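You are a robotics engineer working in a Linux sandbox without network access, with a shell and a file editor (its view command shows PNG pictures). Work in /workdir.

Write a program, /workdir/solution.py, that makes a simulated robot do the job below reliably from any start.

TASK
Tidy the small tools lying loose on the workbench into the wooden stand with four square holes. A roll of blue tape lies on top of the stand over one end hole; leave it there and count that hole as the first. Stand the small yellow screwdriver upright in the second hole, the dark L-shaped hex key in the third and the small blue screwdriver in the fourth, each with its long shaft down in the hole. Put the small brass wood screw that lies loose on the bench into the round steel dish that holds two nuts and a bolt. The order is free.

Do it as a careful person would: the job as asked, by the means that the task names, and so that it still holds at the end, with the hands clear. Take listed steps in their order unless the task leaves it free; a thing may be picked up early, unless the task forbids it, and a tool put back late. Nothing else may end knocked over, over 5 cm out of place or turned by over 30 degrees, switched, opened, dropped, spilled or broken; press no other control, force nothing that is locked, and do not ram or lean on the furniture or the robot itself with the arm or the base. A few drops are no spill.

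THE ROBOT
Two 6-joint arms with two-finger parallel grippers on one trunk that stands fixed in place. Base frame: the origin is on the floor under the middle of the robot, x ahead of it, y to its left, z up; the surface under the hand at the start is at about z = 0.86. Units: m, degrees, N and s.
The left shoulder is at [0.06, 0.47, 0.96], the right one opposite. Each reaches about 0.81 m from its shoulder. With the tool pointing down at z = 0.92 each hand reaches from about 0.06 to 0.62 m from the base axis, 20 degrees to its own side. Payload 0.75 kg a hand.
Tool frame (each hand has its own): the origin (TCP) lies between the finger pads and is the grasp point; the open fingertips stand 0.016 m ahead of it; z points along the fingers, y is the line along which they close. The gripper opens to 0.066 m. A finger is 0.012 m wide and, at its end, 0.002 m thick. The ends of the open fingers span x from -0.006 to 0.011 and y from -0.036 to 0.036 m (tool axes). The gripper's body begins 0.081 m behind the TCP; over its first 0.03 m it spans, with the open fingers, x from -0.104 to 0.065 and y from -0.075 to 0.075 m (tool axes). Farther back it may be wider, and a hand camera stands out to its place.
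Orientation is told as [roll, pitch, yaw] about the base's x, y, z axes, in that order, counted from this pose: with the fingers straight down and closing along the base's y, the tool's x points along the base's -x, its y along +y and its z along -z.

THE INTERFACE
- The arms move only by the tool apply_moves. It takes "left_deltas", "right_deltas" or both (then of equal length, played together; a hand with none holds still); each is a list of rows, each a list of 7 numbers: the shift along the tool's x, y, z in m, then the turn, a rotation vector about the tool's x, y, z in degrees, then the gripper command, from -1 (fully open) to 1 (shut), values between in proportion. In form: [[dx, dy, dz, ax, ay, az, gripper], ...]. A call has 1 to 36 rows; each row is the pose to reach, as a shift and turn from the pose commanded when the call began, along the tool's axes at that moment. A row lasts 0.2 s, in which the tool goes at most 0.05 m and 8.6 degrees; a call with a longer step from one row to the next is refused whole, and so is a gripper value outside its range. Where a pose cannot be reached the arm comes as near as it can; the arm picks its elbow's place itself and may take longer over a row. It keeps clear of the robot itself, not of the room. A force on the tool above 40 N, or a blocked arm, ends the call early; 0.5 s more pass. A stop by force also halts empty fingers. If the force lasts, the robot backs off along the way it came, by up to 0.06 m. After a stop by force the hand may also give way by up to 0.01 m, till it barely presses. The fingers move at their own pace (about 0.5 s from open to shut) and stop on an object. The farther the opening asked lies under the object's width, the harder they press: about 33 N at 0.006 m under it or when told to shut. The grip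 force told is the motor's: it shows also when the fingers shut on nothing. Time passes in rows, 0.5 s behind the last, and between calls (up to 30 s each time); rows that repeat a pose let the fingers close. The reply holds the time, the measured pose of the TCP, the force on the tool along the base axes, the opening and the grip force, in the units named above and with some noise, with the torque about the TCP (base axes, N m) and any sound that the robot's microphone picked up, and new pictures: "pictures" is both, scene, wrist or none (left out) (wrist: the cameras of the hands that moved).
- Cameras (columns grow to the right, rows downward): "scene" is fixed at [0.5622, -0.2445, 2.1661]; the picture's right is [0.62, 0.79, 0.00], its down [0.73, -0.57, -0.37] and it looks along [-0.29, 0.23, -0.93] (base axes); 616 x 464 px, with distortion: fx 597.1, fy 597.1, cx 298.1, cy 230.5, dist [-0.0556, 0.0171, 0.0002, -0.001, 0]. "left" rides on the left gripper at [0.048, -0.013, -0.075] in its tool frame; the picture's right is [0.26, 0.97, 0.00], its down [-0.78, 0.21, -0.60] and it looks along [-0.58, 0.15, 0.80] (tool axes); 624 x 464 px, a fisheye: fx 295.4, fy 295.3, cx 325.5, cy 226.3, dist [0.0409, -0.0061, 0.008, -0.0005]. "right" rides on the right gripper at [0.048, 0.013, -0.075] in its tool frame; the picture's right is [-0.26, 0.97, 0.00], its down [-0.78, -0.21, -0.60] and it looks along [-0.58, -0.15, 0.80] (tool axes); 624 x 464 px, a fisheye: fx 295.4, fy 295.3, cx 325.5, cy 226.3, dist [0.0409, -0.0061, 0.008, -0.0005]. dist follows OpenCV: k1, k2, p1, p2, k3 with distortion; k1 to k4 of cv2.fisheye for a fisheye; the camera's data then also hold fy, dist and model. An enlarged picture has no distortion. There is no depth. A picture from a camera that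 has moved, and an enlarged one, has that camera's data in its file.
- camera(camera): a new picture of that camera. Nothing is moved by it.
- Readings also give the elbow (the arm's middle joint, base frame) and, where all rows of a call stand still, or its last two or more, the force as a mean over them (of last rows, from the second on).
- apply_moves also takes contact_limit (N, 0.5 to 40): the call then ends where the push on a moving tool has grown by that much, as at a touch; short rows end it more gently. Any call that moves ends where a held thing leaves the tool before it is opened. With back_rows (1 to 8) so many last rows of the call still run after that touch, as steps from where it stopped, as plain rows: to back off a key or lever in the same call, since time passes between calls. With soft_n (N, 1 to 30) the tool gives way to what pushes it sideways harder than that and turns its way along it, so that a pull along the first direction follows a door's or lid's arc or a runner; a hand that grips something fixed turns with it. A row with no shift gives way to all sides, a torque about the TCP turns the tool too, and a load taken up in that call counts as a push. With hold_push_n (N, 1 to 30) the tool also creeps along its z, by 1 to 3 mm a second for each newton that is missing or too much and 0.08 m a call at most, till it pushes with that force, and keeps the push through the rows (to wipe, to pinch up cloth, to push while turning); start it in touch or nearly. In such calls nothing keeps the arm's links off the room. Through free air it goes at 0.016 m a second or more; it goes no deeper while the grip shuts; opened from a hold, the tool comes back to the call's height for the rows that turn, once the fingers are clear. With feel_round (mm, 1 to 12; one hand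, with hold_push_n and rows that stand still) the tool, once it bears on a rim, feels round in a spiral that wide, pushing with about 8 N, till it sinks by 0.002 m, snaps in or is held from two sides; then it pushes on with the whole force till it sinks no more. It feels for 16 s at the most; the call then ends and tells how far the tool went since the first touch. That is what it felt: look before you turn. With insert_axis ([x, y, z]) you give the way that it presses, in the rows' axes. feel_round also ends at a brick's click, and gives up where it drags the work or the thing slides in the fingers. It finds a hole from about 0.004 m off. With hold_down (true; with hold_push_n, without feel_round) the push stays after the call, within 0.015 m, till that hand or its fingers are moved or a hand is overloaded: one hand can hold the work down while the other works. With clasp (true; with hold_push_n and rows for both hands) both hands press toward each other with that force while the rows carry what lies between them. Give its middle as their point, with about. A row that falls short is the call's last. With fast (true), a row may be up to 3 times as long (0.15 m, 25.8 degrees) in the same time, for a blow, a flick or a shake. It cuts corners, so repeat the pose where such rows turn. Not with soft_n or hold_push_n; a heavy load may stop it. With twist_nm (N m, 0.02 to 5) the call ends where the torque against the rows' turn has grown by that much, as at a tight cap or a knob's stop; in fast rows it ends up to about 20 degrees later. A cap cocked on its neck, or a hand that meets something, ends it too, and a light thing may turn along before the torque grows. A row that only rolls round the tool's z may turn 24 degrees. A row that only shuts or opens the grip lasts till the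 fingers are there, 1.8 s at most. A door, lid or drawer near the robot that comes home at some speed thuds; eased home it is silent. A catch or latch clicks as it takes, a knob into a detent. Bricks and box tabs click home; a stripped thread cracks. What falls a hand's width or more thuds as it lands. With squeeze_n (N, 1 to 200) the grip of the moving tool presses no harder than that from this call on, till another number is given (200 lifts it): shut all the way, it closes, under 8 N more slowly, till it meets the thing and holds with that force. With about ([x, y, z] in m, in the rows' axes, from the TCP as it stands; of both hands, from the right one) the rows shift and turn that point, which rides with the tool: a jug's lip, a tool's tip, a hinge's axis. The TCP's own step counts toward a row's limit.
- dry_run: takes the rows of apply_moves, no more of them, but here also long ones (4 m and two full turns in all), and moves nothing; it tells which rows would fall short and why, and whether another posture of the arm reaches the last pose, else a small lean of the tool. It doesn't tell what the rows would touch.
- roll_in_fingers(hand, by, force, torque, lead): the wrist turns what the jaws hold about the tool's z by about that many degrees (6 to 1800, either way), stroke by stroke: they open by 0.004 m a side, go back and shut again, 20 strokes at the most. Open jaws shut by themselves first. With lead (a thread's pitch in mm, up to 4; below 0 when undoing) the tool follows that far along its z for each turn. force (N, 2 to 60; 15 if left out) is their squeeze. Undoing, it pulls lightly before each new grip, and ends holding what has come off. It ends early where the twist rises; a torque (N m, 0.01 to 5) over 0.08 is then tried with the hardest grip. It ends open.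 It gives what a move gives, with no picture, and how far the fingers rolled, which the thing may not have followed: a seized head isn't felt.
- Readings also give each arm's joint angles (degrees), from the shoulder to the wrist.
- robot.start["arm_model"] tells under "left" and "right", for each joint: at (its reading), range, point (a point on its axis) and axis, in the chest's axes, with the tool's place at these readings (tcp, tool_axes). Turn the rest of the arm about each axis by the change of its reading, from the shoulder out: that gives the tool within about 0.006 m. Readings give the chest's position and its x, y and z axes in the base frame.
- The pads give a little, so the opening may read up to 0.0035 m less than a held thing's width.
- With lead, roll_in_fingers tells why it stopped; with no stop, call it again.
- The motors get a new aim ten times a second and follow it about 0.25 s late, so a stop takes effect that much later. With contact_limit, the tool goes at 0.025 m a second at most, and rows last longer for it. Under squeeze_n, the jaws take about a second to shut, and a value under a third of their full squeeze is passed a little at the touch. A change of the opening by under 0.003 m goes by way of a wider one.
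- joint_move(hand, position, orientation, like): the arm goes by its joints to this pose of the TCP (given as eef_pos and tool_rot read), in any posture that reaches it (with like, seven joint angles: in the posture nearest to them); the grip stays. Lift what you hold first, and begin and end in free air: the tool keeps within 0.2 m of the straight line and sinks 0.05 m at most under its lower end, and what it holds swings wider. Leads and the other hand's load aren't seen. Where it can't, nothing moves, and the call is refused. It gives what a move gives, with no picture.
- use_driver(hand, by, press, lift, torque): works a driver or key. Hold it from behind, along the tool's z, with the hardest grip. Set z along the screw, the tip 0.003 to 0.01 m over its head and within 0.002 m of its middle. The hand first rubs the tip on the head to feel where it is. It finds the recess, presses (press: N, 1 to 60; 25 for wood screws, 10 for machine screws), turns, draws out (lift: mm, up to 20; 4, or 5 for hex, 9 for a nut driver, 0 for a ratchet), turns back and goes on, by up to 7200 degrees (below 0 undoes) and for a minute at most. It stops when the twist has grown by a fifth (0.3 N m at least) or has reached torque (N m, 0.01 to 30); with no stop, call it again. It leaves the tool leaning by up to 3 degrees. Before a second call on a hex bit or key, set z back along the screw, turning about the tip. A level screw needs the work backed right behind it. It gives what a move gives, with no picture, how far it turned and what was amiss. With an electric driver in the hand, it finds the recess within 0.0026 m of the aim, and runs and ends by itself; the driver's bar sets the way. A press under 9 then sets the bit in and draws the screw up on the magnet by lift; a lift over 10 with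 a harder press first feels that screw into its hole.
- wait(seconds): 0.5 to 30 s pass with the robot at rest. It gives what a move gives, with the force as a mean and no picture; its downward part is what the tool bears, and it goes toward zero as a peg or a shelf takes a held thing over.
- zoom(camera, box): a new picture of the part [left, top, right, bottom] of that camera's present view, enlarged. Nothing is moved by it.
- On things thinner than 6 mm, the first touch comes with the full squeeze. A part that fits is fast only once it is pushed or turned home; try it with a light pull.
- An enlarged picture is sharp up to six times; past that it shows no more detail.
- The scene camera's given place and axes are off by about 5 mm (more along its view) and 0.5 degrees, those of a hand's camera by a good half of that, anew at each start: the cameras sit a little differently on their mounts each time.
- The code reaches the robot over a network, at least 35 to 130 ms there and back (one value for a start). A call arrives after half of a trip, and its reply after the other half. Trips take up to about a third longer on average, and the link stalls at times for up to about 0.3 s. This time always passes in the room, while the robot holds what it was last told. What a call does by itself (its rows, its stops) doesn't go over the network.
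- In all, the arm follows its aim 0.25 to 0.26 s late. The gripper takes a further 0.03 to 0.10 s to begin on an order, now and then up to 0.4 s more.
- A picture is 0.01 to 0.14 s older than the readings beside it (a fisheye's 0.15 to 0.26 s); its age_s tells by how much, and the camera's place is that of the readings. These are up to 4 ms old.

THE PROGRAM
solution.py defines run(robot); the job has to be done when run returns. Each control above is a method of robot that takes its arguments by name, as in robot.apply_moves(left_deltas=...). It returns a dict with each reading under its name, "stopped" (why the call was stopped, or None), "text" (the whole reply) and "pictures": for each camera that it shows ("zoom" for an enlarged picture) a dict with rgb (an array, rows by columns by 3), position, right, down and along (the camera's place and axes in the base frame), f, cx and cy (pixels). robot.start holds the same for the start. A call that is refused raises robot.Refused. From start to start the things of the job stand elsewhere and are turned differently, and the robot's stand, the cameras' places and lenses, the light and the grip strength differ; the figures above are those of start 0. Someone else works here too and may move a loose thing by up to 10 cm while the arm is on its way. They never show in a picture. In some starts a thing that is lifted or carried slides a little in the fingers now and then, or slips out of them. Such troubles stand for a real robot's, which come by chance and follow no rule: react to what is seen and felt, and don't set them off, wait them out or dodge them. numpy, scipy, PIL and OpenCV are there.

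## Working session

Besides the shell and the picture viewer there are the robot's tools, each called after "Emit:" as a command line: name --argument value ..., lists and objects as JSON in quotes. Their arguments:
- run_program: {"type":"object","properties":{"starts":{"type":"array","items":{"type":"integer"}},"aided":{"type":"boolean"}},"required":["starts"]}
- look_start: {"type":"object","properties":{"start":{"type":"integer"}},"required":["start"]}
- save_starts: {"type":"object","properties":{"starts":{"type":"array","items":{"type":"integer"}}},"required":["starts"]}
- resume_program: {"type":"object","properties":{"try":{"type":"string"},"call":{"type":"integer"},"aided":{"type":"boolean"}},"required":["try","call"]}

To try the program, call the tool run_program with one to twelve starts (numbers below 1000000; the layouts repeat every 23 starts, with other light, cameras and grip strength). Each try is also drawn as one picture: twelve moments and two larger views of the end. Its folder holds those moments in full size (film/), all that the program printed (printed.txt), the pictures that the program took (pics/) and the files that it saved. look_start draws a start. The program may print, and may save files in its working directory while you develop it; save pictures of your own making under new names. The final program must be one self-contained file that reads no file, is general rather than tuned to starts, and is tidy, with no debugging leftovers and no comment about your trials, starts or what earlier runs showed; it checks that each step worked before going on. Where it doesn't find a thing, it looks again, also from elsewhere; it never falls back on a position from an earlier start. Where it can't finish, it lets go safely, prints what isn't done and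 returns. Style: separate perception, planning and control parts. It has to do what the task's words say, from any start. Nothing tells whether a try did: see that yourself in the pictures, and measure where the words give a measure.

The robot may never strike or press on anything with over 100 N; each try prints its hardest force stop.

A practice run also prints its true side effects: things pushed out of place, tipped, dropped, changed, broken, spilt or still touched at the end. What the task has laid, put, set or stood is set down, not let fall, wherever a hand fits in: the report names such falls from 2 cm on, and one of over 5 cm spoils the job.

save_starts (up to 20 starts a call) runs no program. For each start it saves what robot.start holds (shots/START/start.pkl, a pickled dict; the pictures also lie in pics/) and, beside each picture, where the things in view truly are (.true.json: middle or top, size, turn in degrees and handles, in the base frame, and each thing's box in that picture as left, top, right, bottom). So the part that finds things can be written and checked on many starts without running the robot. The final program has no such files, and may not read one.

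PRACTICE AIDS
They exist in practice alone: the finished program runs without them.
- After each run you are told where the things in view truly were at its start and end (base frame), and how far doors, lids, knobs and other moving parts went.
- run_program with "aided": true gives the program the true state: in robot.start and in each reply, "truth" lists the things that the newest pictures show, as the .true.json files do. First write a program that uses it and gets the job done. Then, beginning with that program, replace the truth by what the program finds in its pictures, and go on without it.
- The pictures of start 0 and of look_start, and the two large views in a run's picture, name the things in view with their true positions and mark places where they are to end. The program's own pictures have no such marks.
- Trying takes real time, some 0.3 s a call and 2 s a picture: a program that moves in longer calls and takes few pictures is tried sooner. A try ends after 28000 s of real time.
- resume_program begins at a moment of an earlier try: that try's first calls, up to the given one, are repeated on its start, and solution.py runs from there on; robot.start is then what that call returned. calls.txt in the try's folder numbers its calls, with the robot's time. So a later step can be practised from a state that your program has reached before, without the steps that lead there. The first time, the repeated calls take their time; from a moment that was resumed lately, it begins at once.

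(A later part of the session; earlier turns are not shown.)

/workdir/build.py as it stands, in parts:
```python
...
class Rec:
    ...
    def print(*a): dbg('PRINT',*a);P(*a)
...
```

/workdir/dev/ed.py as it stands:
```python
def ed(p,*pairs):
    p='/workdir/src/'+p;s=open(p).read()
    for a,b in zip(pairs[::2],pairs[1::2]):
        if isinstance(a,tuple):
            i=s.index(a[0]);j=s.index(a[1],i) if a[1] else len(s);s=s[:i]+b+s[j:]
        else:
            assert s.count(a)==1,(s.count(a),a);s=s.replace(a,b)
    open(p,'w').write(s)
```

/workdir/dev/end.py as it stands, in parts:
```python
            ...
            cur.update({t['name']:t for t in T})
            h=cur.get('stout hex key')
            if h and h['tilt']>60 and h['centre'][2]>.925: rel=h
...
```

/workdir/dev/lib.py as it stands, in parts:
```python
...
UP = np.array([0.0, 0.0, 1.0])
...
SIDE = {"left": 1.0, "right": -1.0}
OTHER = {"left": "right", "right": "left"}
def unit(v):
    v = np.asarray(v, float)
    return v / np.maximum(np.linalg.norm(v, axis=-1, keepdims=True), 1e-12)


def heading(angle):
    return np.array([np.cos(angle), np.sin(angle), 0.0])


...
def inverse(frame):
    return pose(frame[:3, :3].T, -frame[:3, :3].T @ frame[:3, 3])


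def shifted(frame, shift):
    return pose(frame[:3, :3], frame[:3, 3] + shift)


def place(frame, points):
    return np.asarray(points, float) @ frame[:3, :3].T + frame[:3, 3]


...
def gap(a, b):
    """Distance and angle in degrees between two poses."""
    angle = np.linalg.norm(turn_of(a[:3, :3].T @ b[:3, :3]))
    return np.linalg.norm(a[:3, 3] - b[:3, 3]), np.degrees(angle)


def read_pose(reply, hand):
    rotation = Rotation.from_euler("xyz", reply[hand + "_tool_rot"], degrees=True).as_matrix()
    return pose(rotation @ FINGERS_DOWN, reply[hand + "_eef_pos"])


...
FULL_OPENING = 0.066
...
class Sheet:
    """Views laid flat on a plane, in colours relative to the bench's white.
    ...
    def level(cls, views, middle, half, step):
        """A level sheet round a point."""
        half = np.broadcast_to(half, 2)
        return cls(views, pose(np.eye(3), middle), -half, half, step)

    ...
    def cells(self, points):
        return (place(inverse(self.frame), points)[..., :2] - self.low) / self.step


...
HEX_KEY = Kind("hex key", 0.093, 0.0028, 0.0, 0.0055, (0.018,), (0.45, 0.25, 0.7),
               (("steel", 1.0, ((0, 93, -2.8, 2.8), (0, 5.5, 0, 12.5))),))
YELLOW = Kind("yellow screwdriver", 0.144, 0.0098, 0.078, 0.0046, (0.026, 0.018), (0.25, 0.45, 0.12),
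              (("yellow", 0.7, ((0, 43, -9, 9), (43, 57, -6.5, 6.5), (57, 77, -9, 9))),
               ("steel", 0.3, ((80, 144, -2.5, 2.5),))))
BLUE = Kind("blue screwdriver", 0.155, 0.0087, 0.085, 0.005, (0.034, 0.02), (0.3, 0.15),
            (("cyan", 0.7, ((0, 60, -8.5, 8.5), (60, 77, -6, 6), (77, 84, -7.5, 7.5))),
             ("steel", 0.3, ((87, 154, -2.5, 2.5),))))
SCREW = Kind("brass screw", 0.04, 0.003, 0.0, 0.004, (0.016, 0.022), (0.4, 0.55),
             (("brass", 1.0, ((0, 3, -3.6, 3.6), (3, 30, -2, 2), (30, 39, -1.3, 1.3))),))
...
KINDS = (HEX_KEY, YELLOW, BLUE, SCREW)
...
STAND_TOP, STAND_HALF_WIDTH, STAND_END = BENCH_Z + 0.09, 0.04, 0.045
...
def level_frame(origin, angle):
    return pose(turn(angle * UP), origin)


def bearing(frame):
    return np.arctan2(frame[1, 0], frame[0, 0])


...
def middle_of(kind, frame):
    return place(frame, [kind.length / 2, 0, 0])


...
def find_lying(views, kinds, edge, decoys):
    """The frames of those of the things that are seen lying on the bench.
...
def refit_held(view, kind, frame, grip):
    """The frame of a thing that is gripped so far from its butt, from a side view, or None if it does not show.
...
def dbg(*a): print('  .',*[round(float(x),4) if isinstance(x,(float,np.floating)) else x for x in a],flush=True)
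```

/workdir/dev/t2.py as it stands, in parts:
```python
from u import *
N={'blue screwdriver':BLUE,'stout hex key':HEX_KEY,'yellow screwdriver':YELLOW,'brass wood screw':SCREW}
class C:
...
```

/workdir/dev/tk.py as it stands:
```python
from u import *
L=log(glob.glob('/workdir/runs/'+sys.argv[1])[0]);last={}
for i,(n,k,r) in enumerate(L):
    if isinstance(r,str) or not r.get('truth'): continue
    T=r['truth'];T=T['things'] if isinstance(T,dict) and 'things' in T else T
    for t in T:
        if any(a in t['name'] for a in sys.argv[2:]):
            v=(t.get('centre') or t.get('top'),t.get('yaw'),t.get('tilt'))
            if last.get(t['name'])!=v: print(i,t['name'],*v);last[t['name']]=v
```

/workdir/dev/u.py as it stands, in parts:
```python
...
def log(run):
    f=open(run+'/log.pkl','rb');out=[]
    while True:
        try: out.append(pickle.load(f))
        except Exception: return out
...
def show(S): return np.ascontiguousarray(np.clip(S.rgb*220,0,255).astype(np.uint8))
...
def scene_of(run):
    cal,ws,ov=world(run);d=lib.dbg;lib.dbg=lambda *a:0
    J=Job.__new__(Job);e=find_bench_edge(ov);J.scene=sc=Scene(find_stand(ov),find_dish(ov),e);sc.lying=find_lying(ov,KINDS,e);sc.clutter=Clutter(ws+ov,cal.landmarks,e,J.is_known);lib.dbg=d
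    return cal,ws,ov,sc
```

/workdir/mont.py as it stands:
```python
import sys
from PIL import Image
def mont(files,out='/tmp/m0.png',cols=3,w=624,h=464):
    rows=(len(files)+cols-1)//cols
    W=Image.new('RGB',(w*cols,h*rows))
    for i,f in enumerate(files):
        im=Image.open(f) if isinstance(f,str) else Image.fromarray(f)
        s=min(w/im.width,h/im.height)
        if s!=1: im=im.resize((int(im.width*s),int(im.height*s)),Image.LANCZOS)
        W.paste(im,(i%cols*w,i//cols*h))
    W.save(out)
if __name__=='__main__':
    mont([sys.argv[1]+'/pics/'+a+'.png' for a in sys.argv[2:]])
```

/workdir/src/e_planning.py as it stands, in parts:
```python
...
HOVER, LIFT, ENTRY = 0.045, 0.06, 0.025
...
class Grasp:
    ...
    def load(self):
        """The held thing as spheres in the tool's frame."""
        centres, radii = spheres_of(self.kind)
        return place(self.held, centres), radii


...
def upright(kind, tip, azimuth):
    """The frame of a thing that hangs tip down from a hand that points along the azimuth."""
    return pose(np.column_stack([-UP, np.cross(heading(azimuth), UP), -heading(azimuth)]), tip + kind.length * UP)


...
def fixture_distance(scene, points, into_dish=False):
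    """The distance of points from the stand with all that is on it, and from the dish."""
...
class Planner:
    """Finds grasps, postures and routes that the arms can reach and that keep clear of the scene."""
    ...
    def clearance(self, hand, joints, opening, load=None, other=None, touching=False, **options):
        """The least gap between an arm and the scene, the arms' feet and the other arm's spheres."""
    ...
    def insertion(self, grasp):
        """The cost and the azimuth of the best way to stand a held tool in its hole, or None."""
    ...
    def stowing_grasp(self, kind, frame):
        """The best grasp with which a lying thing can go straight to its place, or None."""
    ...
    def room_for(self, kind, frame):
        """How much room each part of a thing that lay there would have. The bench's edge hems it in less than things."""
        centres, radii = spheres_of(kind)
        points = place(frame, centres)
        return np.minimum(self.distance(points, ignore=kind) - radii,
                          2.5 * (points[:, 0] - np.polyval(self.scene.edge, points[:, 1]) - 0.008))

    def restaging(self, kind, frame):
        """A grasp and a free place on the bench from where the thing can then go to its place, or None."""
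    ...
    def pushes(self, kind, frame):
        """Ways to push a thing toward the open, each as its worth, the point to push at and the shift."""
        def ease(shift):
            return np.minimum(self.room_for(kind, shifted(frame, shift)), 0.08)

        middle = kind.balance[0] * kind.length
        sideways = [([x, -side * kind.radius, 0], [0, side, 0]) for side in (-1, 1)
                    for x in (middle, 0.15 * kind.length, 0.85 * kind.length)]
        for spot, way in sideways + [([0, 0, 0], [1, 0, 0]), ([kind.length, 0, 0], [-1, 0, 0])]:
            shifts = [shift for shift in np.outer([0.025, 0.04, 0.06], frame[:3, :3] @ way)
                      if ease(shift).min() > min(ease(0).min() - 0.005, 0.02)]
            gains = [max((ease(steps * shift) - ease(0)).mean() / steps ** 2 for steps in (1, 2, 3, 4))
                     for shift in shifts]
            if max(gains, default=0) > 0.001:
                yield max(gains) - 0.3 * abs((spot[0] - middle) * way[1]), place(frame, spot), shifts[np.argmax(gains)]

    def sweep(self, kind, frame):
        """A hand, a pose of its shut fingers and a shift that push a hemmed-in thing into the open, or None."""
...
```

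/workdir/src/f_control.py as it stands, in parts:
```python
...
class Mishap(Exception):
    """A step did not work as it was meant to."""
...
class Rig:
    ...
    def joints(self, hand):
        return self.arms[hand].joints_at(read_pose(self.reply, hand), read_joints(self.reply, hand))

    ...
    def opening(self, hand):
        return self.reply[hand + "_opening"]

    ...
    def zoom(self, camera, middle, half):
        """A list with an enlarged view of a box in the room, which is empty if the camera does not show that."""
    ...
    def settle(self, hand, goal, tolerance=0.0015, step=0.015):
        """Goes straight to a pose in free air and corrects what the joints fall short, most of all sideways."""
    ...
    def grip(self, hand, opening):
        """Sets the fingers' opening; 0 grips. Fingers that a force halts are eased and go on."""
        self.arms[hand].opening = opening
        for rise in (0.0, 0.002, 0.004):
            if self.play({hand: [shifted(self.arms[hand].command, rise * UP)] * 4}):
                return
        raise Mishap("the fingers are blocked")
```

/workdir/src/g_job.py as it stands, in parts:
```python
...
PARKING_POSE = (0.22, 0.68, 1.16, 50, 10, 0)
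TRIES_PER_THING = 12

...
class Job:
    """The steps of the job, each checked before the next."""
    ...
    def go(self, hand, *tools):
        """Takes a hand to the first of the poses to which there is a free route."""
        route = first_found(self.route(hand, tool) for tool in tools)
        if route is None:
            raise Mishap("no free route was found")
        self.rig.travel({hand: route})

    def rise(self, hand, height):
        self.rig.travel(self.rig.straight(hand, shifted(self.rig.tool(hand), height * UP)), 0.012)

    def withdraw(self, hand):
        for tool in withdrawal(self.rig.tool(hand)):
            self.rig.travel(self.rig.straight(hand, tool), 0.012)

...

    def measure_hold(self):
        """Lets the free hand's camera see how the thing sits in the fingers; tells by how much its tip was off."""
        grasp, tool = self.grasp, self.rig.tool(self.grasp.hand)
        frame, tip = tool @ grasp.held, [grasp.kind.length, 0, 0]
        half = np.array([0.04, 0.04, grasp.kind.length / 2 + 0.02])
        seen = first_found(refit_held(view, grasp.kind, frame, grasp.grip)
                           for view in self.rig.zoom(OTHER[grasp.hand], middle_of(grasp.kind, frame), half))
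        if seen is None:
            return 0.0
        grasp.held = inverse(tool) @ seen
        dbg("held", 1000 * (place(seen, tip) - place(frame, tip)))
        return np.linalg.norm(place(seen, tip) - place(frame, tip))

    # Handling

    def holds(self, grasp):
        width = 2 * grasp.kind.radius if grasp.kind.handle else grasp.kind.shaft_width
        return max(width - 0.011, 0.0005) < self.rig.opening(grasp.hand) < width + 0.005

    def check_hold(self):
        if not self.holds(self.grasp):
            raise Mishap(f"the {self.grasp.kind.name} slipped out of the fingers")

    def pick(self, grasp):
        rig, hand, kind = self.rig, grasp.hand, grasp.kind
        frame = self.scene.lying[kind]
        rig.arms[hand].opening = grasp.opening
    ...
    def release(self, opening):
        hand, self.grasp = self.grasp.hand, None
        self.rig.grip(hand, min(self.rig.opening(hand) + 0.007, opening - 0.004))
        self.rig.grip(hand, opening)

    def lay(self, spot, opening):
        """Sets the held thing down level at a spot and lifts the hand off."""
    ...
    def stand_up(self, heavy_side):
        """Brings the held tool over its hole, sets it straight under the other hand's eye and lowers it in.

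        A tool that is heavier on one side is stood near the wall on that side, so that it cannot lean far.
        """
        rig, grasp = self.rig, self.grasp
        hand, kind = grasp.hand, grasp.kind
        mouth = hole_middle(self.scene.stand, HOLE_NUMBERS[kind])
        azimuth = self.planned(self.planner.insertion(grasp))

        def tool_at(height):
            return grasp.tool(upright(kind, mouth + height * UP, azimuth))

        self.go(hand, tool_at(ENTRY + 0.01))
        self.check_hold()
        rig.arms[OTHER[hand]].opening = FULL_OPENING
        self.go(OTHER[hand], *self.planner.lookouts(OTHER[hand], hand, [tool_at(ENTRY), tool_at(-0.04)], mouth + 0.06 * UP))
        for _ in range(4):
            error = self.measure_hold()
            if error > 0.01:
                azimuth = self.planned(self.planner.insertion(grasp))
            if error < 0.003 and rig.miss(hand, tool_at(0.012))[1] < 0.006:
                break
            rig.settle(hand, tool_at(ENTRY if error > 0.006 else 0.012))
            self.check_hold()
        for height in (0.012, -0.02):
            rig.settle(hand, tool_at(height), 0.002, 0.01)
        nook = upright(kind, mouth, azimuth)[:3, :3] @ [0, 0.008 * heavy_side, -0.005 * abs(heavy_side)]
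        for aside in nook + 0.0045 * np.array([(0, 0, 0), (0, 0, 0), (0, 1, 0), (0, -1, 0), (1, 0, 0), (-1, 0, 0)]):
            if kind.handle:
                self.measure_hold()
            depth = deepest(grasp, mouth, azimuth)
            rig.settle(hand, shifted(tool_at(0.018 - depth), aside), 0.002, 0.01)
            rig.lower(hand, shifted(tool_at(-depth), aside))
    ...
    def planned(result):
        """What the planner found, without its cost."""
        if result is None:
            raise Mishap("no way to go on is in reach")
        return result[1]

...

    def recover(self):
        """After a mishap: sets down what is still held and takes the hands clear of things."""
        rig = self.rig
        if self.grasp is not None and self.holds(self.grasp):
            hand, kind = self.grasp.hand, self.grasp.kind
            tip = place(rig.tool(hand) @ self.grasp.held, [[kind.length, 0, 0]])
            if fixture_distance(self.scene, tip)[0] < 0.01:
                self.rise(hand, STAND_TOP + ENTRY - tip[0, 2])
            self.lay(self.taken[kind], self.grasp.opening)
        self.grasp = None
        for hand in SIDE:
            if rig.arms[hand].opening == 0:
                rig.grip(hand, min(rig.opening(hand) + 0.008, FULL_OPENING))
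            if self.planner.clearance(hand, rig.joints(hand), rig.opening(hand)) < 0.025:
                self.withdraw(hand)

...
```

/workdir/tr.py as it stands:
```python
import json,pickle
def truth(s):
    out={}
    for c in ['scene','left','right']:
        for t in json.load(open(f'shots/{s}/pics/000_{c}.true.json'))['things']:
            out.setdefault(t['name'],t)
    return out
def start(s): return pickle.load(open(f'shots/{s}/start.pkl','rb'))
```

```bash
cd /workdir && python dev/tk.py 011_start47 hex "yellow screw" "blue screw" brass\ wood | awk '{printf "%s | ", $0}' | sed 's/stout hex key/H/g; s/yellow screwdriver/Y/g; s/blue screwdriver/B/g; s/brass wood screw/S/g' | cut -c1-4000
```

```text
0 B [0.309, -0.34, 0.868] 88.0 0 | 0 H [0.395, 0.104, 0.863] 16.0 0 | 0 Y [0.354, 0.209, 0.87] -50.0 1 | 0 S [0.501, 0.276, 0.863] 144.0 3 | 54 H [0.396, 0.101, 0.863] 17.0 1 | 55 H [0.396, 0.102, 0.914] 17.0 2 | 56 H [0.352, 0.055, 0.919] 119.0 1 | 57 H [0.354, 0.056, 0.899] 120.0 1 | 58 H [0.352, 0.054, 0.874] 120.0 1 | 59 H [0.353, 0.057, 0.863] 119.0 0 | 66 H [0.354, 0.057, 0.863] 119.0 0 | 95 H [0.354, 0.06, 0.915] 120.0 1 | 96 H [0.365, 0.078, 0.867] -165.0 90 | 128 H [0.364, 0.082, 0.867] -166.0 90 | 129 H [0.363, 0.082, 0.917] -166.0 91 | 130 H [0.448, 0.042, 1.02] -98.0 135 | 131 H [0.494, -0.008, 1.036] -124.0 91 | 132 H [0.495, -0.008, 1.035] -126.0 91 | 135 H [0.492, -0.008, 1.011] 178.0 90 | 136 H [0.492, -0.008, 1.011] 177.0 90 | 137 H [0.493, -0.01, 1.011] -1.0 90 | 138 H [0.494, -0.008, 0.982] -27.0 90 | 139 H [0.497, 0.0, 0.954] -27.0 91 | 140 H [0.497, 0.0, 0.944] -32.0 91 | 141 H [0.497, 0.0, 0.941] -30.0 91 | 142 H [0.497, 0.0, 0.94] -31.0 91 | 143 H [0.497, 0.0, 0.938] -27.0 91 | 144 H [0.489, 0.0, 0.918] -179.0 90 | 189 Y [0.355, 0.214, 0.927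] -49.0 1 | 190 Y [0.455, 0.103, 1.029] -110.0 67 | 191 Y [0.495, 0.055, 1.059] 138.0 90 | 192 Y [0.495, 0.054, 1.06] 146.0 90 | 193 Y [0.495, 0.054, 1.06] 156.0 90 | 195 Y [0.501, 0.057, 1.046] 110.0 90 | 196 Y [0.499, 0.058, 1.046] 103.0 90 | 198 Y [0.499, 0.057, 1.037] 90.0 90 | 200 Y [0.498, 0.056, 1.004] 90.0 90 | 202 Y [0.5, 0.058, 0.963] 87.0 90 | 203 Y [0.499, 0.058, 0.949] 129.0 89 | 204 Y [0.499, 0.058, 0.947] 131.0 89 | 205 Y [0.499, 0.058, 0.945] 131.0 89 | 206 Y [0.504, 0.059, 0.943] -175.0 84 | 242 B [0.308, -0.34, 0.869] 86.0 0 | 243 B [0.308, -0.341, 0.928] 86.0 1 | 244 B [0.501, -0.149, 1.061] 124.0 82 | 245 B [0.503, -0.071, 1.066] 35.0 92 | 246 B [0.503, -0.07, 1.066] 36.0 93 | 249 B [0.497, -0.074, 1.039] 87.0 90 | 250 B [0.496, -0.078, 1.032] -127.0 90 | 251 B [0.497, -0.075, 1.038] 87.0 90 | 252 B [0.497, -0.075, 1.038] 86.0 90 | 253 B [0.499, -0.077, 1.008] 51.0 91 | 255 B [0.497, -0.074, 0.969] 33.0 91 | 256 B [0.497, -0.075, 0.955] 34.0 91 | 257 B [0.497, -0.076, 0.953] 32.0 91 | 258 B [0.497, -0.076, 0.951] 32.0 91 | 259 B [0.497, -0.076, 0.95] 33.0 91 | 260 B [0.495, -0.078, 0.949] 33.0 93 | 260 Y [0.504, 0.059, 0.943] -176.0 84 | 261 B [0.495, -0.081, 0.949] 58.0 93 | 261 H [0.489, 0.0, 0.918] -178.0 90 | 262 B [0.495, -0.082, 0.949] 58.0 93 | 263 B [0.494, -0.082, 0.949] 57.0 93 | 294 S [0.499, 0.275, 0.864] 144.0 3 | 295 S [0.498, 0.277, 0.916] 144.0 2 | 296 S [0.396, 0.422, 0.94] 36.0 3 | 297 S [0.372, 0.437, 0.938] 20.0 3 | 298 S [0.372, 0.433, 0.919] 19.0 3 | 299 S [0.371, 0.431, 0.891] 19.0 3 | 300 S [0.371, 0.435, 0.891] 20.0 3 | 301 S [0.371, 0.433, 0.885] 20.0 3 | 302 S [0.371, 0.433, 0.883] 20.0 3 | 303 S [0.371, 0.433, 0.881] 20.0 3 | 304 S [0.371, 0.433, 0.879] 20.0 3 | 305 S [0.371, 0.433, 0.877] 20.0 3 | 
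```

```bash
cd /workdir && cat > dev/t9.py <<'E'
from u import *
import re
for run in sorted(glob.glob('/workdir/runs/0[01][019]_*')):
    L=log(run);g=None
    for l in open(run+'/dbg.txt'):
        m=re.match(r'\[(\d+)\] (\w+) (.*)',l)
        if not m: continue
        if m[2] in('grasp','restage'): g=m[2][0],m[3]
        if m[2]=='gripped' and 'hex' in g[1]:
            h=g[1].split()[2];i=int(m[1]);o=[]
            R=read_pose(L[i][2],h);tilt=np.degrees(np.arcsin(R[2,0]))
            while True:
                n,k,r=L[i];i+=1
                if h+'_deltas' in k:
                    if k[h+'_deltas'][0][6]<1: break
                    o.append(int(round(r[h+'_opening']*1e4)));F=r[h+'_finger_force']
            print(run[14:],g[0],h[0],round(tilt),round(F),o)
E
python dev/t9.py
```

```text
009_start12 r r -23 23 [49, 49, 49, 49, 49, 49, 49, 49, 49, 49]
009_start12 g l -32 23 [49, 49, 49, 49, 49, 49, 49, 49, 49, 49, 49, 49]
009_start13 r l -3 30 [50, 50, 50, 50, 50, 50, 50, 50, 50, 50, 50, 50]
009_start13 g l -34 31 [50, 50, 46, 46, 46, 46, 46, 46, 46, 46, 46]
009_start14 r r -1 34 [51, 47, 47, 47, 47, 47, 47, 47, 47, 47, 47]
009_start14 g r -34 33 [47, 47, 47, 47, 47, 47, 47, 47, 47]
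009_start4 r l 26 24 [49, 0, 0, 0]
009_start4 r l -26 31 [49, 49, 49, 49, 49, 49, 49]
009_start6 g r -29 22 [50, 50, 50, 50, 50, 50, 50, 50, 50, 50]
009_start9 g l 30 21 [50, 50, 50, 50, 50, 50, 50, 50, 50, 50, 50]
010_start15 r r -12 27 [50, 50, 50, 50, 50, 50, 50, 50, 50, 50, 50, 50, 50, 50]
010_start15 g l -26 27 [50, 50, 50, 50, 50, 50, 50, 50, 50, 50, 50, 50, 50]
010_start16 r r -13 33 [48, 48, 48, 48, 48, 48, 48, 48, 48]
010_start16 g r 33 33 [46, 46, 48, 48, 46, 46, 46, 46, 46, 46, 46, 46]
010_start17 r l -2 29 [49, 49, 49, 49, 49, 49, 49, 49]
010_start17 g l -35 29 [49, 49, 49, 49, 49, 49, 49, 49, 49, 49, 49, 49, 49, 49, 49]
010_start18 g r -32 33 [48, 48, 48, 48, 48, 48, 48, 48, 48, 48, 48, 48, 48]
010_start20 r r -1 27 [49, 49, 49, 49, 49, 49, 49, 49]
010_start20 g r -23 20 [0]
010_start20 g r -34 27 [49, 49, 49, 49, 49, 49, 49, 49, 49, 49, 49]
010_start21 g r -32 33 [48, 48, 48, 48, 48, 48, 48, 48, 48, 48, 48, 48]
010_start22 g r -33 33 [48, 48, 48, 48, 48, 48, 48, 48, 48, 48, 48, 48, 48, 48]
010_start27 r r 1 29 [49, 49, 49, 49, 49, 49, 49, 49, 49, 49, 49, 49]
010_start27 g r -33 29 [49, 49, 49, 49, 49, 49, 49, 49, 49, 49, 49, 49]
010_start32 g l -30 33 [48, 48, 48, 48, 48, 48, 48, 48, 48, 48, 48, 48, 48, 48, 48]
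010_start42 g l 33 22 [50, 50, 50, 50, 50, 50, 50, 50, 50, 50, 50]
011_start44 g r -32 32 [48, 48, 48, 48, 48, 48, 48, 48, 48, 48, 48, 48, 48]
011_start47 r l 11 33 [47, 47, 47, 47, 47, 47, 47, 47, 47, 47, 47, 47]
011_start47 g l -22 26 [47, 47, 0]
011_start47 g r -36 32 [47, 47, 47, 47, 47, 47, 47, 47, 47, 47, 47, 47]
011_start52 g r -29 33 [47, 47, 47, 47, 47, 47, 47, 47, 47, 47, 47, 47]
011_start56 g l -35 32 [46, 46, 46, 46, 46, 46, 46, 46, 46, 46, 46, 46, 46, 46, 46, 46, 46]
011_start59 r l -2 34 [49, 49, 49, 49, 49, 49, 49, 49, 49, 49, 49, 49]
011_start59 g l -34 33 [49, 49, 49, 49, 49, 49, 49, 49, 49, 49, 49, 49]
011_start61 r r 0 29 [48, 48, 48, 48, 48, 48, 48, 48, 48, 48, 48, 48]
011_start61 g r -34 29 [48, 48, 48, 48, 48, 48, 48, 48, 48, 48, 48, 48, 48]
```

```bash
cd /workdir && cat > dev/sl.py <<'E'
from u import *
import re
N={'hex':'stout hex key','yellow':'yellow screwdriver','blue':'blue screwdriver','brass':'brass wood screw'}
for run in sorted(glob.glob('/workdir/runs/'+sys.argv[1])):
    L=log(run);g=None;out=[]
    for l in open(run+'/dbg.txt'):
        m=re.match(r'\[(\d+)\] (\w+) (.*)',l)
        if not m: continue
        if m[2] in('grasp','restage'): g=m[3].split()
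        if m[2]=='gripped':
            h=g[2];i=i0=int(m[1]);last=None
            while i<len(L):
                n,k,r=L[i];i+=1
                if h+'_deltas' in k and k[h+'_deltas'][0][6]<1: break
                if isinstance(r,str) or h+'_eef_pos' not in r or not r.get('truth'): continue
                T=r['truth'];T=T['things'] if isinstance(T,dict) else T
                t=[t for t in T if t['name']==N[g[0]]]
                if t:
                    p=place(inverse(read_pose(r,h)),t[0]['centre'])
                    if last is not None and np.linalg.norm(p-last[1])>(.0035 if np.linalg.norm(last[2]-np.array(t[0]['centre']))<.07 else .008): out.append((g[0],i0,last[0]-i0-1,i-1-i0,np.round(1000*(p-last[1]))))
                    last=i,p,np.array(t[0]['centre'])
    if out: print(run[14:],*out)
E
python dev/sl.py '0[01][01789]_*'
```

```text
007_start0 ('blue', 201, 1, 3, array([ 11., -11.,   2.])) ('blue', 201, 3, 4, array([8., 8., 0.]))
007_start1 ('hex', 105, 1, 3, array([-4.,  4., -6.])) ('yellow', 157, 3, 4, array([ 2.,  2., -1.])) ('blue', 214, 1, 3, array([-1.,  9.,  5.]))
007_start2 ('yellow', 103, 1, 3, array([ -8., -21.,  -4.])) ('yellow', 103, 3, 4, array([-15.,   9.,  -2.])) ('blue', 192, 1, 3, array([-1.,  9., -4.])) ('blue', 192, 3, 4, array([-10.,  -4.,  -3.])) ('blue', 192, 4, 5, array([ 3., -8.,  0.])) ('brass', 244, 1, 3, array([-13.,   2.,   2.]))
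007_start3 ('yellow', 114, 1, 3, array([ -8., -19.,  -7.])) ('yellow', 114, 3, 4, array([-11.,  15.,  -4.])) ('yellow', 114, 4, 5, array([3., 3., 1.])) ('brass', 218, 1, 3, array([-5.,  9.,  6.]))
008_start10 ('hex', 74, 1, 3, array([ -2.,  15., -16.])) ('yellow', 120, 1, 3, array([  6.,  -6., -12.])) ('yellow', 120, 3, 4, array([ 2., -2., -1.]))
008_start11 ('hex', 50, 1, 3, array([10., -2.,  2.])) ('hex', 50, 3, 4, array([2., 7., 1.])) ('yellow', 100, 1, 3, array([ 4.,  7., -2.])) ('yellow', 100, 3, 4, array([ 6., -2., -2.])) ('blue', 152, 3, 4, array([ 8., -1.,  4.]))
008_start4 ('yellow', 168, 1, 3, array([-1.,  9.,  1.])) ('yellow', 168, 4, 5, array([ 1., -4., -0.]))
008_start5 ('hex', 80, 1, 3, array([ -1.,  16., -13.])) ('hex', 80, 3, 4, array([ 6.,  2., -2.]))
008_start6 ('hex', 53, 0, 1, array([ 18., -54.,  55.])) ('yellow', 122, 1, 3, array([ 0.,  6., -7.])) ('blue', 194, 1, 3, array([-5., -9.,  3.])) ('blue', 194, 3, 4, array([ 8., -5.,  0.]))
008_start7 ('yellow', 150, 1, 3, array([9., 4., 7.])) ('blue', 198, 1, 3, array([ 8., 24.,  1.])) ('blue', 198, 3, 4, array([-25.,   6.,   0.]))
008_start8 ('hex', 101, 1, 3, array([-1., 11., 10.])) ('yellow', 149, 1, 3, array([-7., -3., -2.])) ('yellow', 149, 3, 4, array([-0.,  9.,  1.])) ('blue', 197, 1, 3, array([2., 9., 8.]))
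008_start9 ('hex', 54, 1, 3, array([2., 9., 1.]))
009_start12 ('blue', 252, 1, 2, array([-4.,  7.,  4.]))
009_start13 ('hex', 77, 1, 2, array([-2., -4.,  0.])) ('hex', 118, 1, 2, array([ 3., 13., -8.])) ('hex', 118, 2, 3, array([ 3.,  0., -2.])) ('yellow', 163, 1, 2, array([-3., -2.,  1.])) ('yellow', 198, 1, 2, array([ 3., 11., -6.])) ('blue', 244, 1, 2, array([ 4.,  7., 11.]))
009_start14 ('hex', 65, 1, 2, array([-2.,  7.,  0.])) ('hex', 101, 1, 2, array([-1.,  8.,  5.])) ('yellow', 176, 1, 2, array([-4., 10.,  4.])) ('blue', 230, 1, 2, array([2., 6., 4.]))
009_start4 ('yellow', 130, 1, 2, array([-1.,  8.,  0.])) ('yellow', 130, 3, 4, array([-0., -4.,  1.])) ('hex', 343, 0, 1, array([-52.,  -3.,  35.])) ('hex', 343, 2, 3, array([ 380., -501.,  196.])) ('hex', 378, 1, 2, array([ 1., -5.,  0.]))
009_start6 ('hex', 54, 1, 2, array([ 1., -8., -7.])) ('yellow', 98, 1, 2, array([-1.,  7., -8.])) ('blue', 147, 1, 2, array([ -4., -10.,   3.]))
010_start17 ('hex', 102, 1, 2, array([ 0.,  8., -8.])) ('yellow', 152, 1, 2, array([ 1., 11.,  0.])) ('yellow', 152, 2, 3, array([10., -0., -1.])) ('blue', 210, 1, 2, array([8., 6., 1.])) ('blue', 210, 2, 3, array([-9., 10., -1.]))
010_start18 ('hex', 55, 1, 2, array([  2., -16.,  -7.])) ('hex', 55, 2, 3, array([ 5., -2., -1.])) ('blue', 154, 1, 2, array([ -0., -16., -12.]))
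010_start20 ('hex', 66, 1, 2, array([-2., -8.,  0.])) ('yellow', 178, 1, 2, array([ -8., -18.,  -6.])) ('yellow', 178, 2, 3, array([-13.,  13.,  -3.])) ('yellow', 178, 3, 4, array([2., 4., 1.])) ('blue', 230, 1, 2, array([ 7., -4.,  3.]))
010_start21 ('hex', 54, 1, 2, array([-1.,  8.,  8.])) ('yellow', 146, 1, 2, array([-1., 10.,  8.])) ('blue', 197, 1, 2, array([ 2., 11.,  1.])) ('blue', 197, 2, 3, array([-7.,  1.,  2.]))
010_start22 ('hex', 52, 1, 2, array([ -3., -10.,  -5.])) ('hex', 52, 2, 3, array([ 4., -2., -1.])) ('yellow', 140, 1, 2, array([-10., -13.,  -8.])) ('yellow', 140, 2, 3, array([-8., 14., -3.])) ('yellow', 140, 3, 4, array([4., 6., 0.])) ('blue', 190, 1, 2, array([-5.,  8., -6.])) ('blue', 190, 2, 3, array([ -8., -10.,  -3.])) ('blue', 190, 3, 4, array([ 7., -7.,  1.]))
010_start27 ('yellow', 143, 1, 2, array([ 1., 10.,  7.])) ('yellow', 143, 2, 3, array([ 8., -1.,  5.])) ('yellow', 143, 3, 4, array([-1., -4.,  2.]))
010_start42 ('blue', 149, 1, 2, array([-2., 13.,  2.])) ('blue', 149, 2, 3, array([-9., -1.,  2.]))
011_start44 ('hex', 56, 1, 2, array([-2.,  9.,  8.])) ('yellow', 163, 1, 2, array([-2.,  9.,  9.])) ('blue', 224, 1, 2, array([ 1., 10.,  1.])) ('blue', 224, 2, 3, array([-7.,  2.,  0.]))
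011_start47 ('hex', 54, 1, 2, array([-3.,  2.,  1.])) ('hex', 94, 1, 2, array([ -30., -147.,   43.])) ('hex', 128, 1, 2, array([-5.,  8.,  0.])) ('hex', 128, 2, 3, array([-6., -2.,  0.])) ('yellow', 188, 2, 3, array([ 3.,  2., -2.])) ('blue', 242, 1, 2, array([-3.,  9.,  7.]))
011_start52 ('hex', 58, 1, 2, array([ 1., -7., -6.])) ('yellow', 114, 1, 2, array([-4.,  8., -4.])) ('blue', 177, 1, 2, array([-5., -9.,  1.])) ('blue', 177, 2, 3, array([ 7., -5., -0.]))
011_start56 ('hex', 56, 1, 2, array([ -6.,  15., -12.])) ('yellow', 113, 1, 2, array([  6.,  -5., -11.])) ('yellow', 113, 2, 3, array([ 3., -2., -1.])) ('yellow', 113, 9, 11, array([ 5., -0.,  2.]))
011_start59 ('hex', 64, 1, 2, array([-3., -4.,  0.])) ('hex', 125, 1, 2, array([ 6., 14., -9.])) ('yellow', 181, 1, 2, array([-4., -3.,  0.])) ('yellow', 225, 1, 2, array([ 1., 11., -8.])) ('blue', 286, 1, 2, array([4., 7., 7.]))
011_start61 ('hex', 116, 2, 3, array([-8.,  1., -1.])) ('hex', 116, 3, 4, array([-3., -3., -0.]))
```

```bash
cd /workdir; for r in runs/009_* runs/01[01]_*; do awk -v r=${r##*start} '$2=="grasp"{k=substr($3,1,1);f=1} $2=="held"&&f{gsub(/[][]/,"");printf "%s%s:%.0f,%.0f ",r,k,$3,$5;f=0}' $r/dbg.txt; done; echo; cat runs/01[01]_*/dbg.txt | awk '$2=="shaft" && $3<0.45' | wc -l;  cat runs/01[01]_*/dbg.txt | grep -c shaft
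```

```text
12h:0,-0 12y:-2,-3 12b:-1,2 13h:0,-0 13y:3,-2 13b:18,0 14h:5,0 14y:2,-5 14b:6,-2 4y:-1,-4 4b:8,-0 6h:1,0 6y:-0,-1 6b:12,-2 9h:-0,-0 9y:-1,-0 9b:1,-2 15h:5,0 15y:5,-2 15b:2,-2 16h:1,0 16y:-0,-4 16b:1,-2 17h:-1,-0 17y:-2,-4 17b:-0,-1 18h:2,0 18y:1,-8 18b:7,-2 20y:-0,-3 20b:14,0 20h:2,0 21h:-0,-0 21y:-1,-2 21b:2,-1 22h:1,0 22y:0,-2 22b:4,2 27h:2,0 27y:21,-6 27b:2,-1 32h:1,0 32y:3,-6 32b:4,-3 42h:8,0 42y:-1,-4 42b:2,0 44h:-1,-0 44y:-1,-8 44b:-1,-8 47h:1,0 47y:-1,-6 47b:5,-1 52h:1,0 52y:12,-9 52b:4,-4 56h:3,0 56y:1,-1 56b:6,0 59h:2,0 59y:-2,-9 59b:5,-4 61h:2,0 61y:0,-5 61b:3,1 
3
140
```

```bash
cd /workdir && python - <<'E'
import sys;sys.path.insert(0,'dev')
from ed import ed
ed('e_planning.py','''        for spot, way in sideways + [([0, 0, 0], [1, 0, 0]), ([kind.length, 0, 0], [-1, 0, 0])]:
''','''        endways = [([x, y, 0], [way, 0, 0]) for x, way in ((0, 1), (kind.length, -1)) for y in (0, -0.004, 0.004)]
        for spot, way in sideways + endways:
''','''                yield max(gains) - 0.3 * abs((spot[0] - middle) * way[1]), place(frame, spot), shifts[np.argmax(gains)]
''','''                off_middle = 0.3 * abs(spot[0] - middle) if way[1] else 5 * abs(spot[1])
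                yield max(gains) - off_middle, place(frame, spot), shifts[np.argmax(gains)]
''')
ed('g_job.py',('    def measure_hold(','    # Handling'),'''    def measure_hold(self):
        """Lets the free hand's camera see how the thing sits in the fingers; tells how far its tip was off, or None."""
        grasp, tool = self.grasp, self.rig.tool(self.grasp.hand)
        frame, tip = tool @ grasp.held, [grasp.kind.length, 0, 0]
        half = np.array([0.04, 0.04, grasp.kind.length / 2 + 0.02])
        seen = first_found(refit_held(view, grasp.kind, frame, grasp.grip)
                           for view in self.rig.zoom(OTHER[grasp.hand], middle_of(grasp.kind, frame), half))
        if seen is None:
            return None
        grasp.held = inverse(tool) @ seen
        dbg("held", 1000 * (place(seen, tip) - place(frame, tip)))
        return np.linalg.norm(place(seen, tip) - place(frame, tip))

    def watch(self, holder_tools, target):
        """Takes the free hand to where its camera shows the held thing."""
        hand = OTHER[self.grasp.hand]
        self.rig.arms[hand].opening = FULL_OPENING
        lookouts = self.planner.lookouts(hand, self.grasp.hand, holder_tools, target)
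        for first in range(0, len(lookouts), 2)[:3]:
            self.go(hand, *lookouts[first:])
            self.check_hold()
            if self.measure_hold() is not None:
                return
        raise Mishap(f"the {self.grasp.kind.name} does not show in the fingers")

''',
('''        azimuth = self.planned(self.planner.insertion(grasp))

        def tool_at''','''        for height in (0.012, -0.02):'''),'''        azimuth = self.planned(self.planner.insertion(grasp))

        def tool_at(height):
            return grasp.tool(upright(kind, mouth + height * UP, azimuth))

        self.go(hand, tool_at(ENTRY + 0.01))
        self.watch([tool_at(ENTRY), tool_at(-0.04)], mouth + 0.06 * UP)
        for _ in range(4):
            askew = gap(rig.tool(hand), tool_at(ENTRY))[1] > 4
            if askew:
                azimuth = self.planned(self.planner.insertion(grasp))
            rig.settle(hand, tool_at(ENTRY if askew else 0.012))
            self.check_hold()
            if (self.measure_hold() or 0) < 0.003 and not askew:
                break
''',
('    def recover(',None),'''    def put_back(self):
        """Lays the held thing where it was taken from."""
        grasp = self.grasp
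        tip = place(self.rig.tool(grasp.hand) @ grasp.held, [[grasp.kind.length, 0, 0]])
        if fixture_distance(self.scene, tip)[0] < 0.01:
            self.rise(grasp.hand, STAND_TOP + ENTRY - tip[0, 2])
        self.lay(self.taken[grasp.kind], grasp.opening)

    def let_go(self):
        """Lowers the held thing as far as there is room under it and releases it."""
        rig, hand = self.rig, self.grasp.hand
        for _ in range(8):
            room = self.planner.clearance(hand, rig.joints(hand), rig.opening(hand), self.grasp.load())
            if room < 0.005 or not attempt(rig.nudge, hand, -0.8 * room):
                break
        self.release(self.grasp.opening)

    def recover(self):
        """After a mishap: sets down what is still held and takes the hands clear of things."""
        rig = self.rig
        for step in (self.put_back, self.put_back, self.let_go):
            if self.grasp is not None and self.holds(self.grasp):
                attempt(step)
        self.grasp = None
        for hand in SIDE:
            if rig.arms[hand].opening == 0:
                rig.grip(hand, min(rig.opening(hand) + 0.008, FULL_OPENING))
            if self.planner.clearance(hand, rig.joints(hand), rig.opening(hand)) < 0.025:
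                self.withdraw(hand)

    def persist(self, step):
        """Runs a step, after a mishap again; tells whether it went well in the end."""
        for _ in range(3):
            if attempt(step):
                return True
            attempt(self.recover)
        return False

    def tidy_up(self):
        """Works on the things in turn until all are in their places or have had their tries."""
        tries, informed = dict.fromkeys(KINDS, 0), self.persist(self.get_to_know)
        while informed and (waiting := [kind for kind in self.undone() if tries[kind] < TRIES_PER_THING]):
            kind = min(waiting, key=lambda kind: tries[kind] // TRIES_IN_A_ROW)
            tries[kind] += 1
            if not attempt(self.put_away, kind):
                attempt(self.recover)
            informed = self.persist(self.survey)

    def undone(self):
        return [kind for kind in KINDS if self.scene is None or kind not in self.scene.stowed]


def first_found(results):
    return next((result for result in results if result is not None), None)


def attempt(step, *arguments):
    """Runs a step and tells whether it went well. Pictures or poses that cannot be worked with count as a mishap."""
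    try:
        step(*arguments)
    except (Mishap, ValueError, IndexError, cv2.error) as mishap:
        dbg("TRACE", __import__("traceback").format_exc()) if not isinstance(mishap, Mishap) else 0
        print(f"Mishap: {mishap}.")
        return False
    return True


def run(robot):
    job = Job(robot)
    job.tidy_up()
    names = ", ".join(kind.name for kind in job.undone())
    print(f"Not put away: {names}." if names else "Everything is put away.")
''','TRIES_PER_THING = 12','TRIES_PER_THING, TRIES_IN_A_ROW = 12, 4')
s=open('dev/u.py').read().replace("find_lying(ov,KINDS,e)","find_lying(ov,KINDS,e,sc.decoys)");open('dev/u.py','w').write(s)
E
python build.py dev; cat > dev/mc.py <<'E'
from u import *
rng=np.random.default_rng(int(sys.argv[1]));lib.dbg=lambda *a:0;ims=[]
for run in sys.argv[3:]:
    cal,ws,ov,sc=scene_of(run);P=Planner(cal,sc);l0=dict(sc.lying)
    S=Sheet.level(ov,[.42,.03,.863],(.25,.55),.001);im=show(S);res=[]
    for kind in ([HEX_KEY]*24 if sys.argv[2]=='hex' else [YELLOW,BLUE,SCREW]*8):
        k=KINDS.index(kind)
        while True:
            sc.lying={q:l0[q] for q in KINDS[k:]};sc.stowed=set(KINDS[:k])
            a=bearing(l0[kind])+rng.uniform(-1,1)*(.5 if kind is HEX_KEY else 3.2);m=middle_of(kind,l0[kind])+rng.uniform(.04,.1 if kind is HEX_KEY else .15)*heading(rng.uniform(0,7))
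            fr=level_frame(m-heading(a)*kind.length/2,a)
            if P.room_for(kind,fr).min()>.003: break
        f0=fr;steps=''
        for it in range(8):
            sc.lying[kind]=fr
            if g:=P.stowing_grasp(kind,fr): steps+='g';break
            elif r:=P.restaging(kind,fr): steps+='rg';break
            elif s:=P.sweep(kind,fr): steps+='s';fr=shifted(fr,s[2]-.01*unit(s[2]))
            elif 'o' not in steps: steps+='o';sc.lying={};sc.stowed=set(KINDS)-{kind}
            else: steps+='X';break
        res.append(steps)
        e=S.cells(place(f0,[[0,0,0],[kind.length,0,0]])).astype(int);c=(255,0,0) if steps[-1]!='g' else (255,0,255) if 's' in steps else (0,160,0)
        cv2.line(im,tuple(e[0]),tuple(e[1]),c,2 if c[0] else 1);cv2.circle(im,tuple(e[0]),4,c,-1)
    print(run,*res,flush=True);ims.append(im)
cv2.imwrite('/tmp/mc%s.png'%sys.argv[1],np.hstack(ims)[...,::-1])
E
export OMP_NUM_THREADS=1; (timeout 560 python dev/mc.py 1 hex 010_start15 010_start27 009_start12 010_start42 &  timeout 560 python dev/mc.py 2 other 010_start16 010_start32 010_start17 010_start20; wait)
```

```text
010_start16 g g sg g g g g g g g g g g g g g g g rg g g g g g
010_start15 g g rg rg g rg rg rg rg g rg rg rg rg rg rg rg rg rg rg rg rg rg rg
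010_start32 g oX oX g g g g g g rg g g g g rg g g oX g rg ssg g g oX
010_start27 rg g g rg rg rg g g g g g rg g g g ssg rg g rg g ssrg srg g g
010_start17 g g g g g g g g g g g g g g g g g g rg rg g g g g
009_start12 g g rg rg rg rg g srg srg g g srg srg rg g g ssrg rg rg rg g g g g
010_start20 g g g g g g rg rg oX g g g g g sg g g g g g g rg rg g
010_start42 g g g g g ssg g g rg g g g g g g g g g g g g g g sg
```

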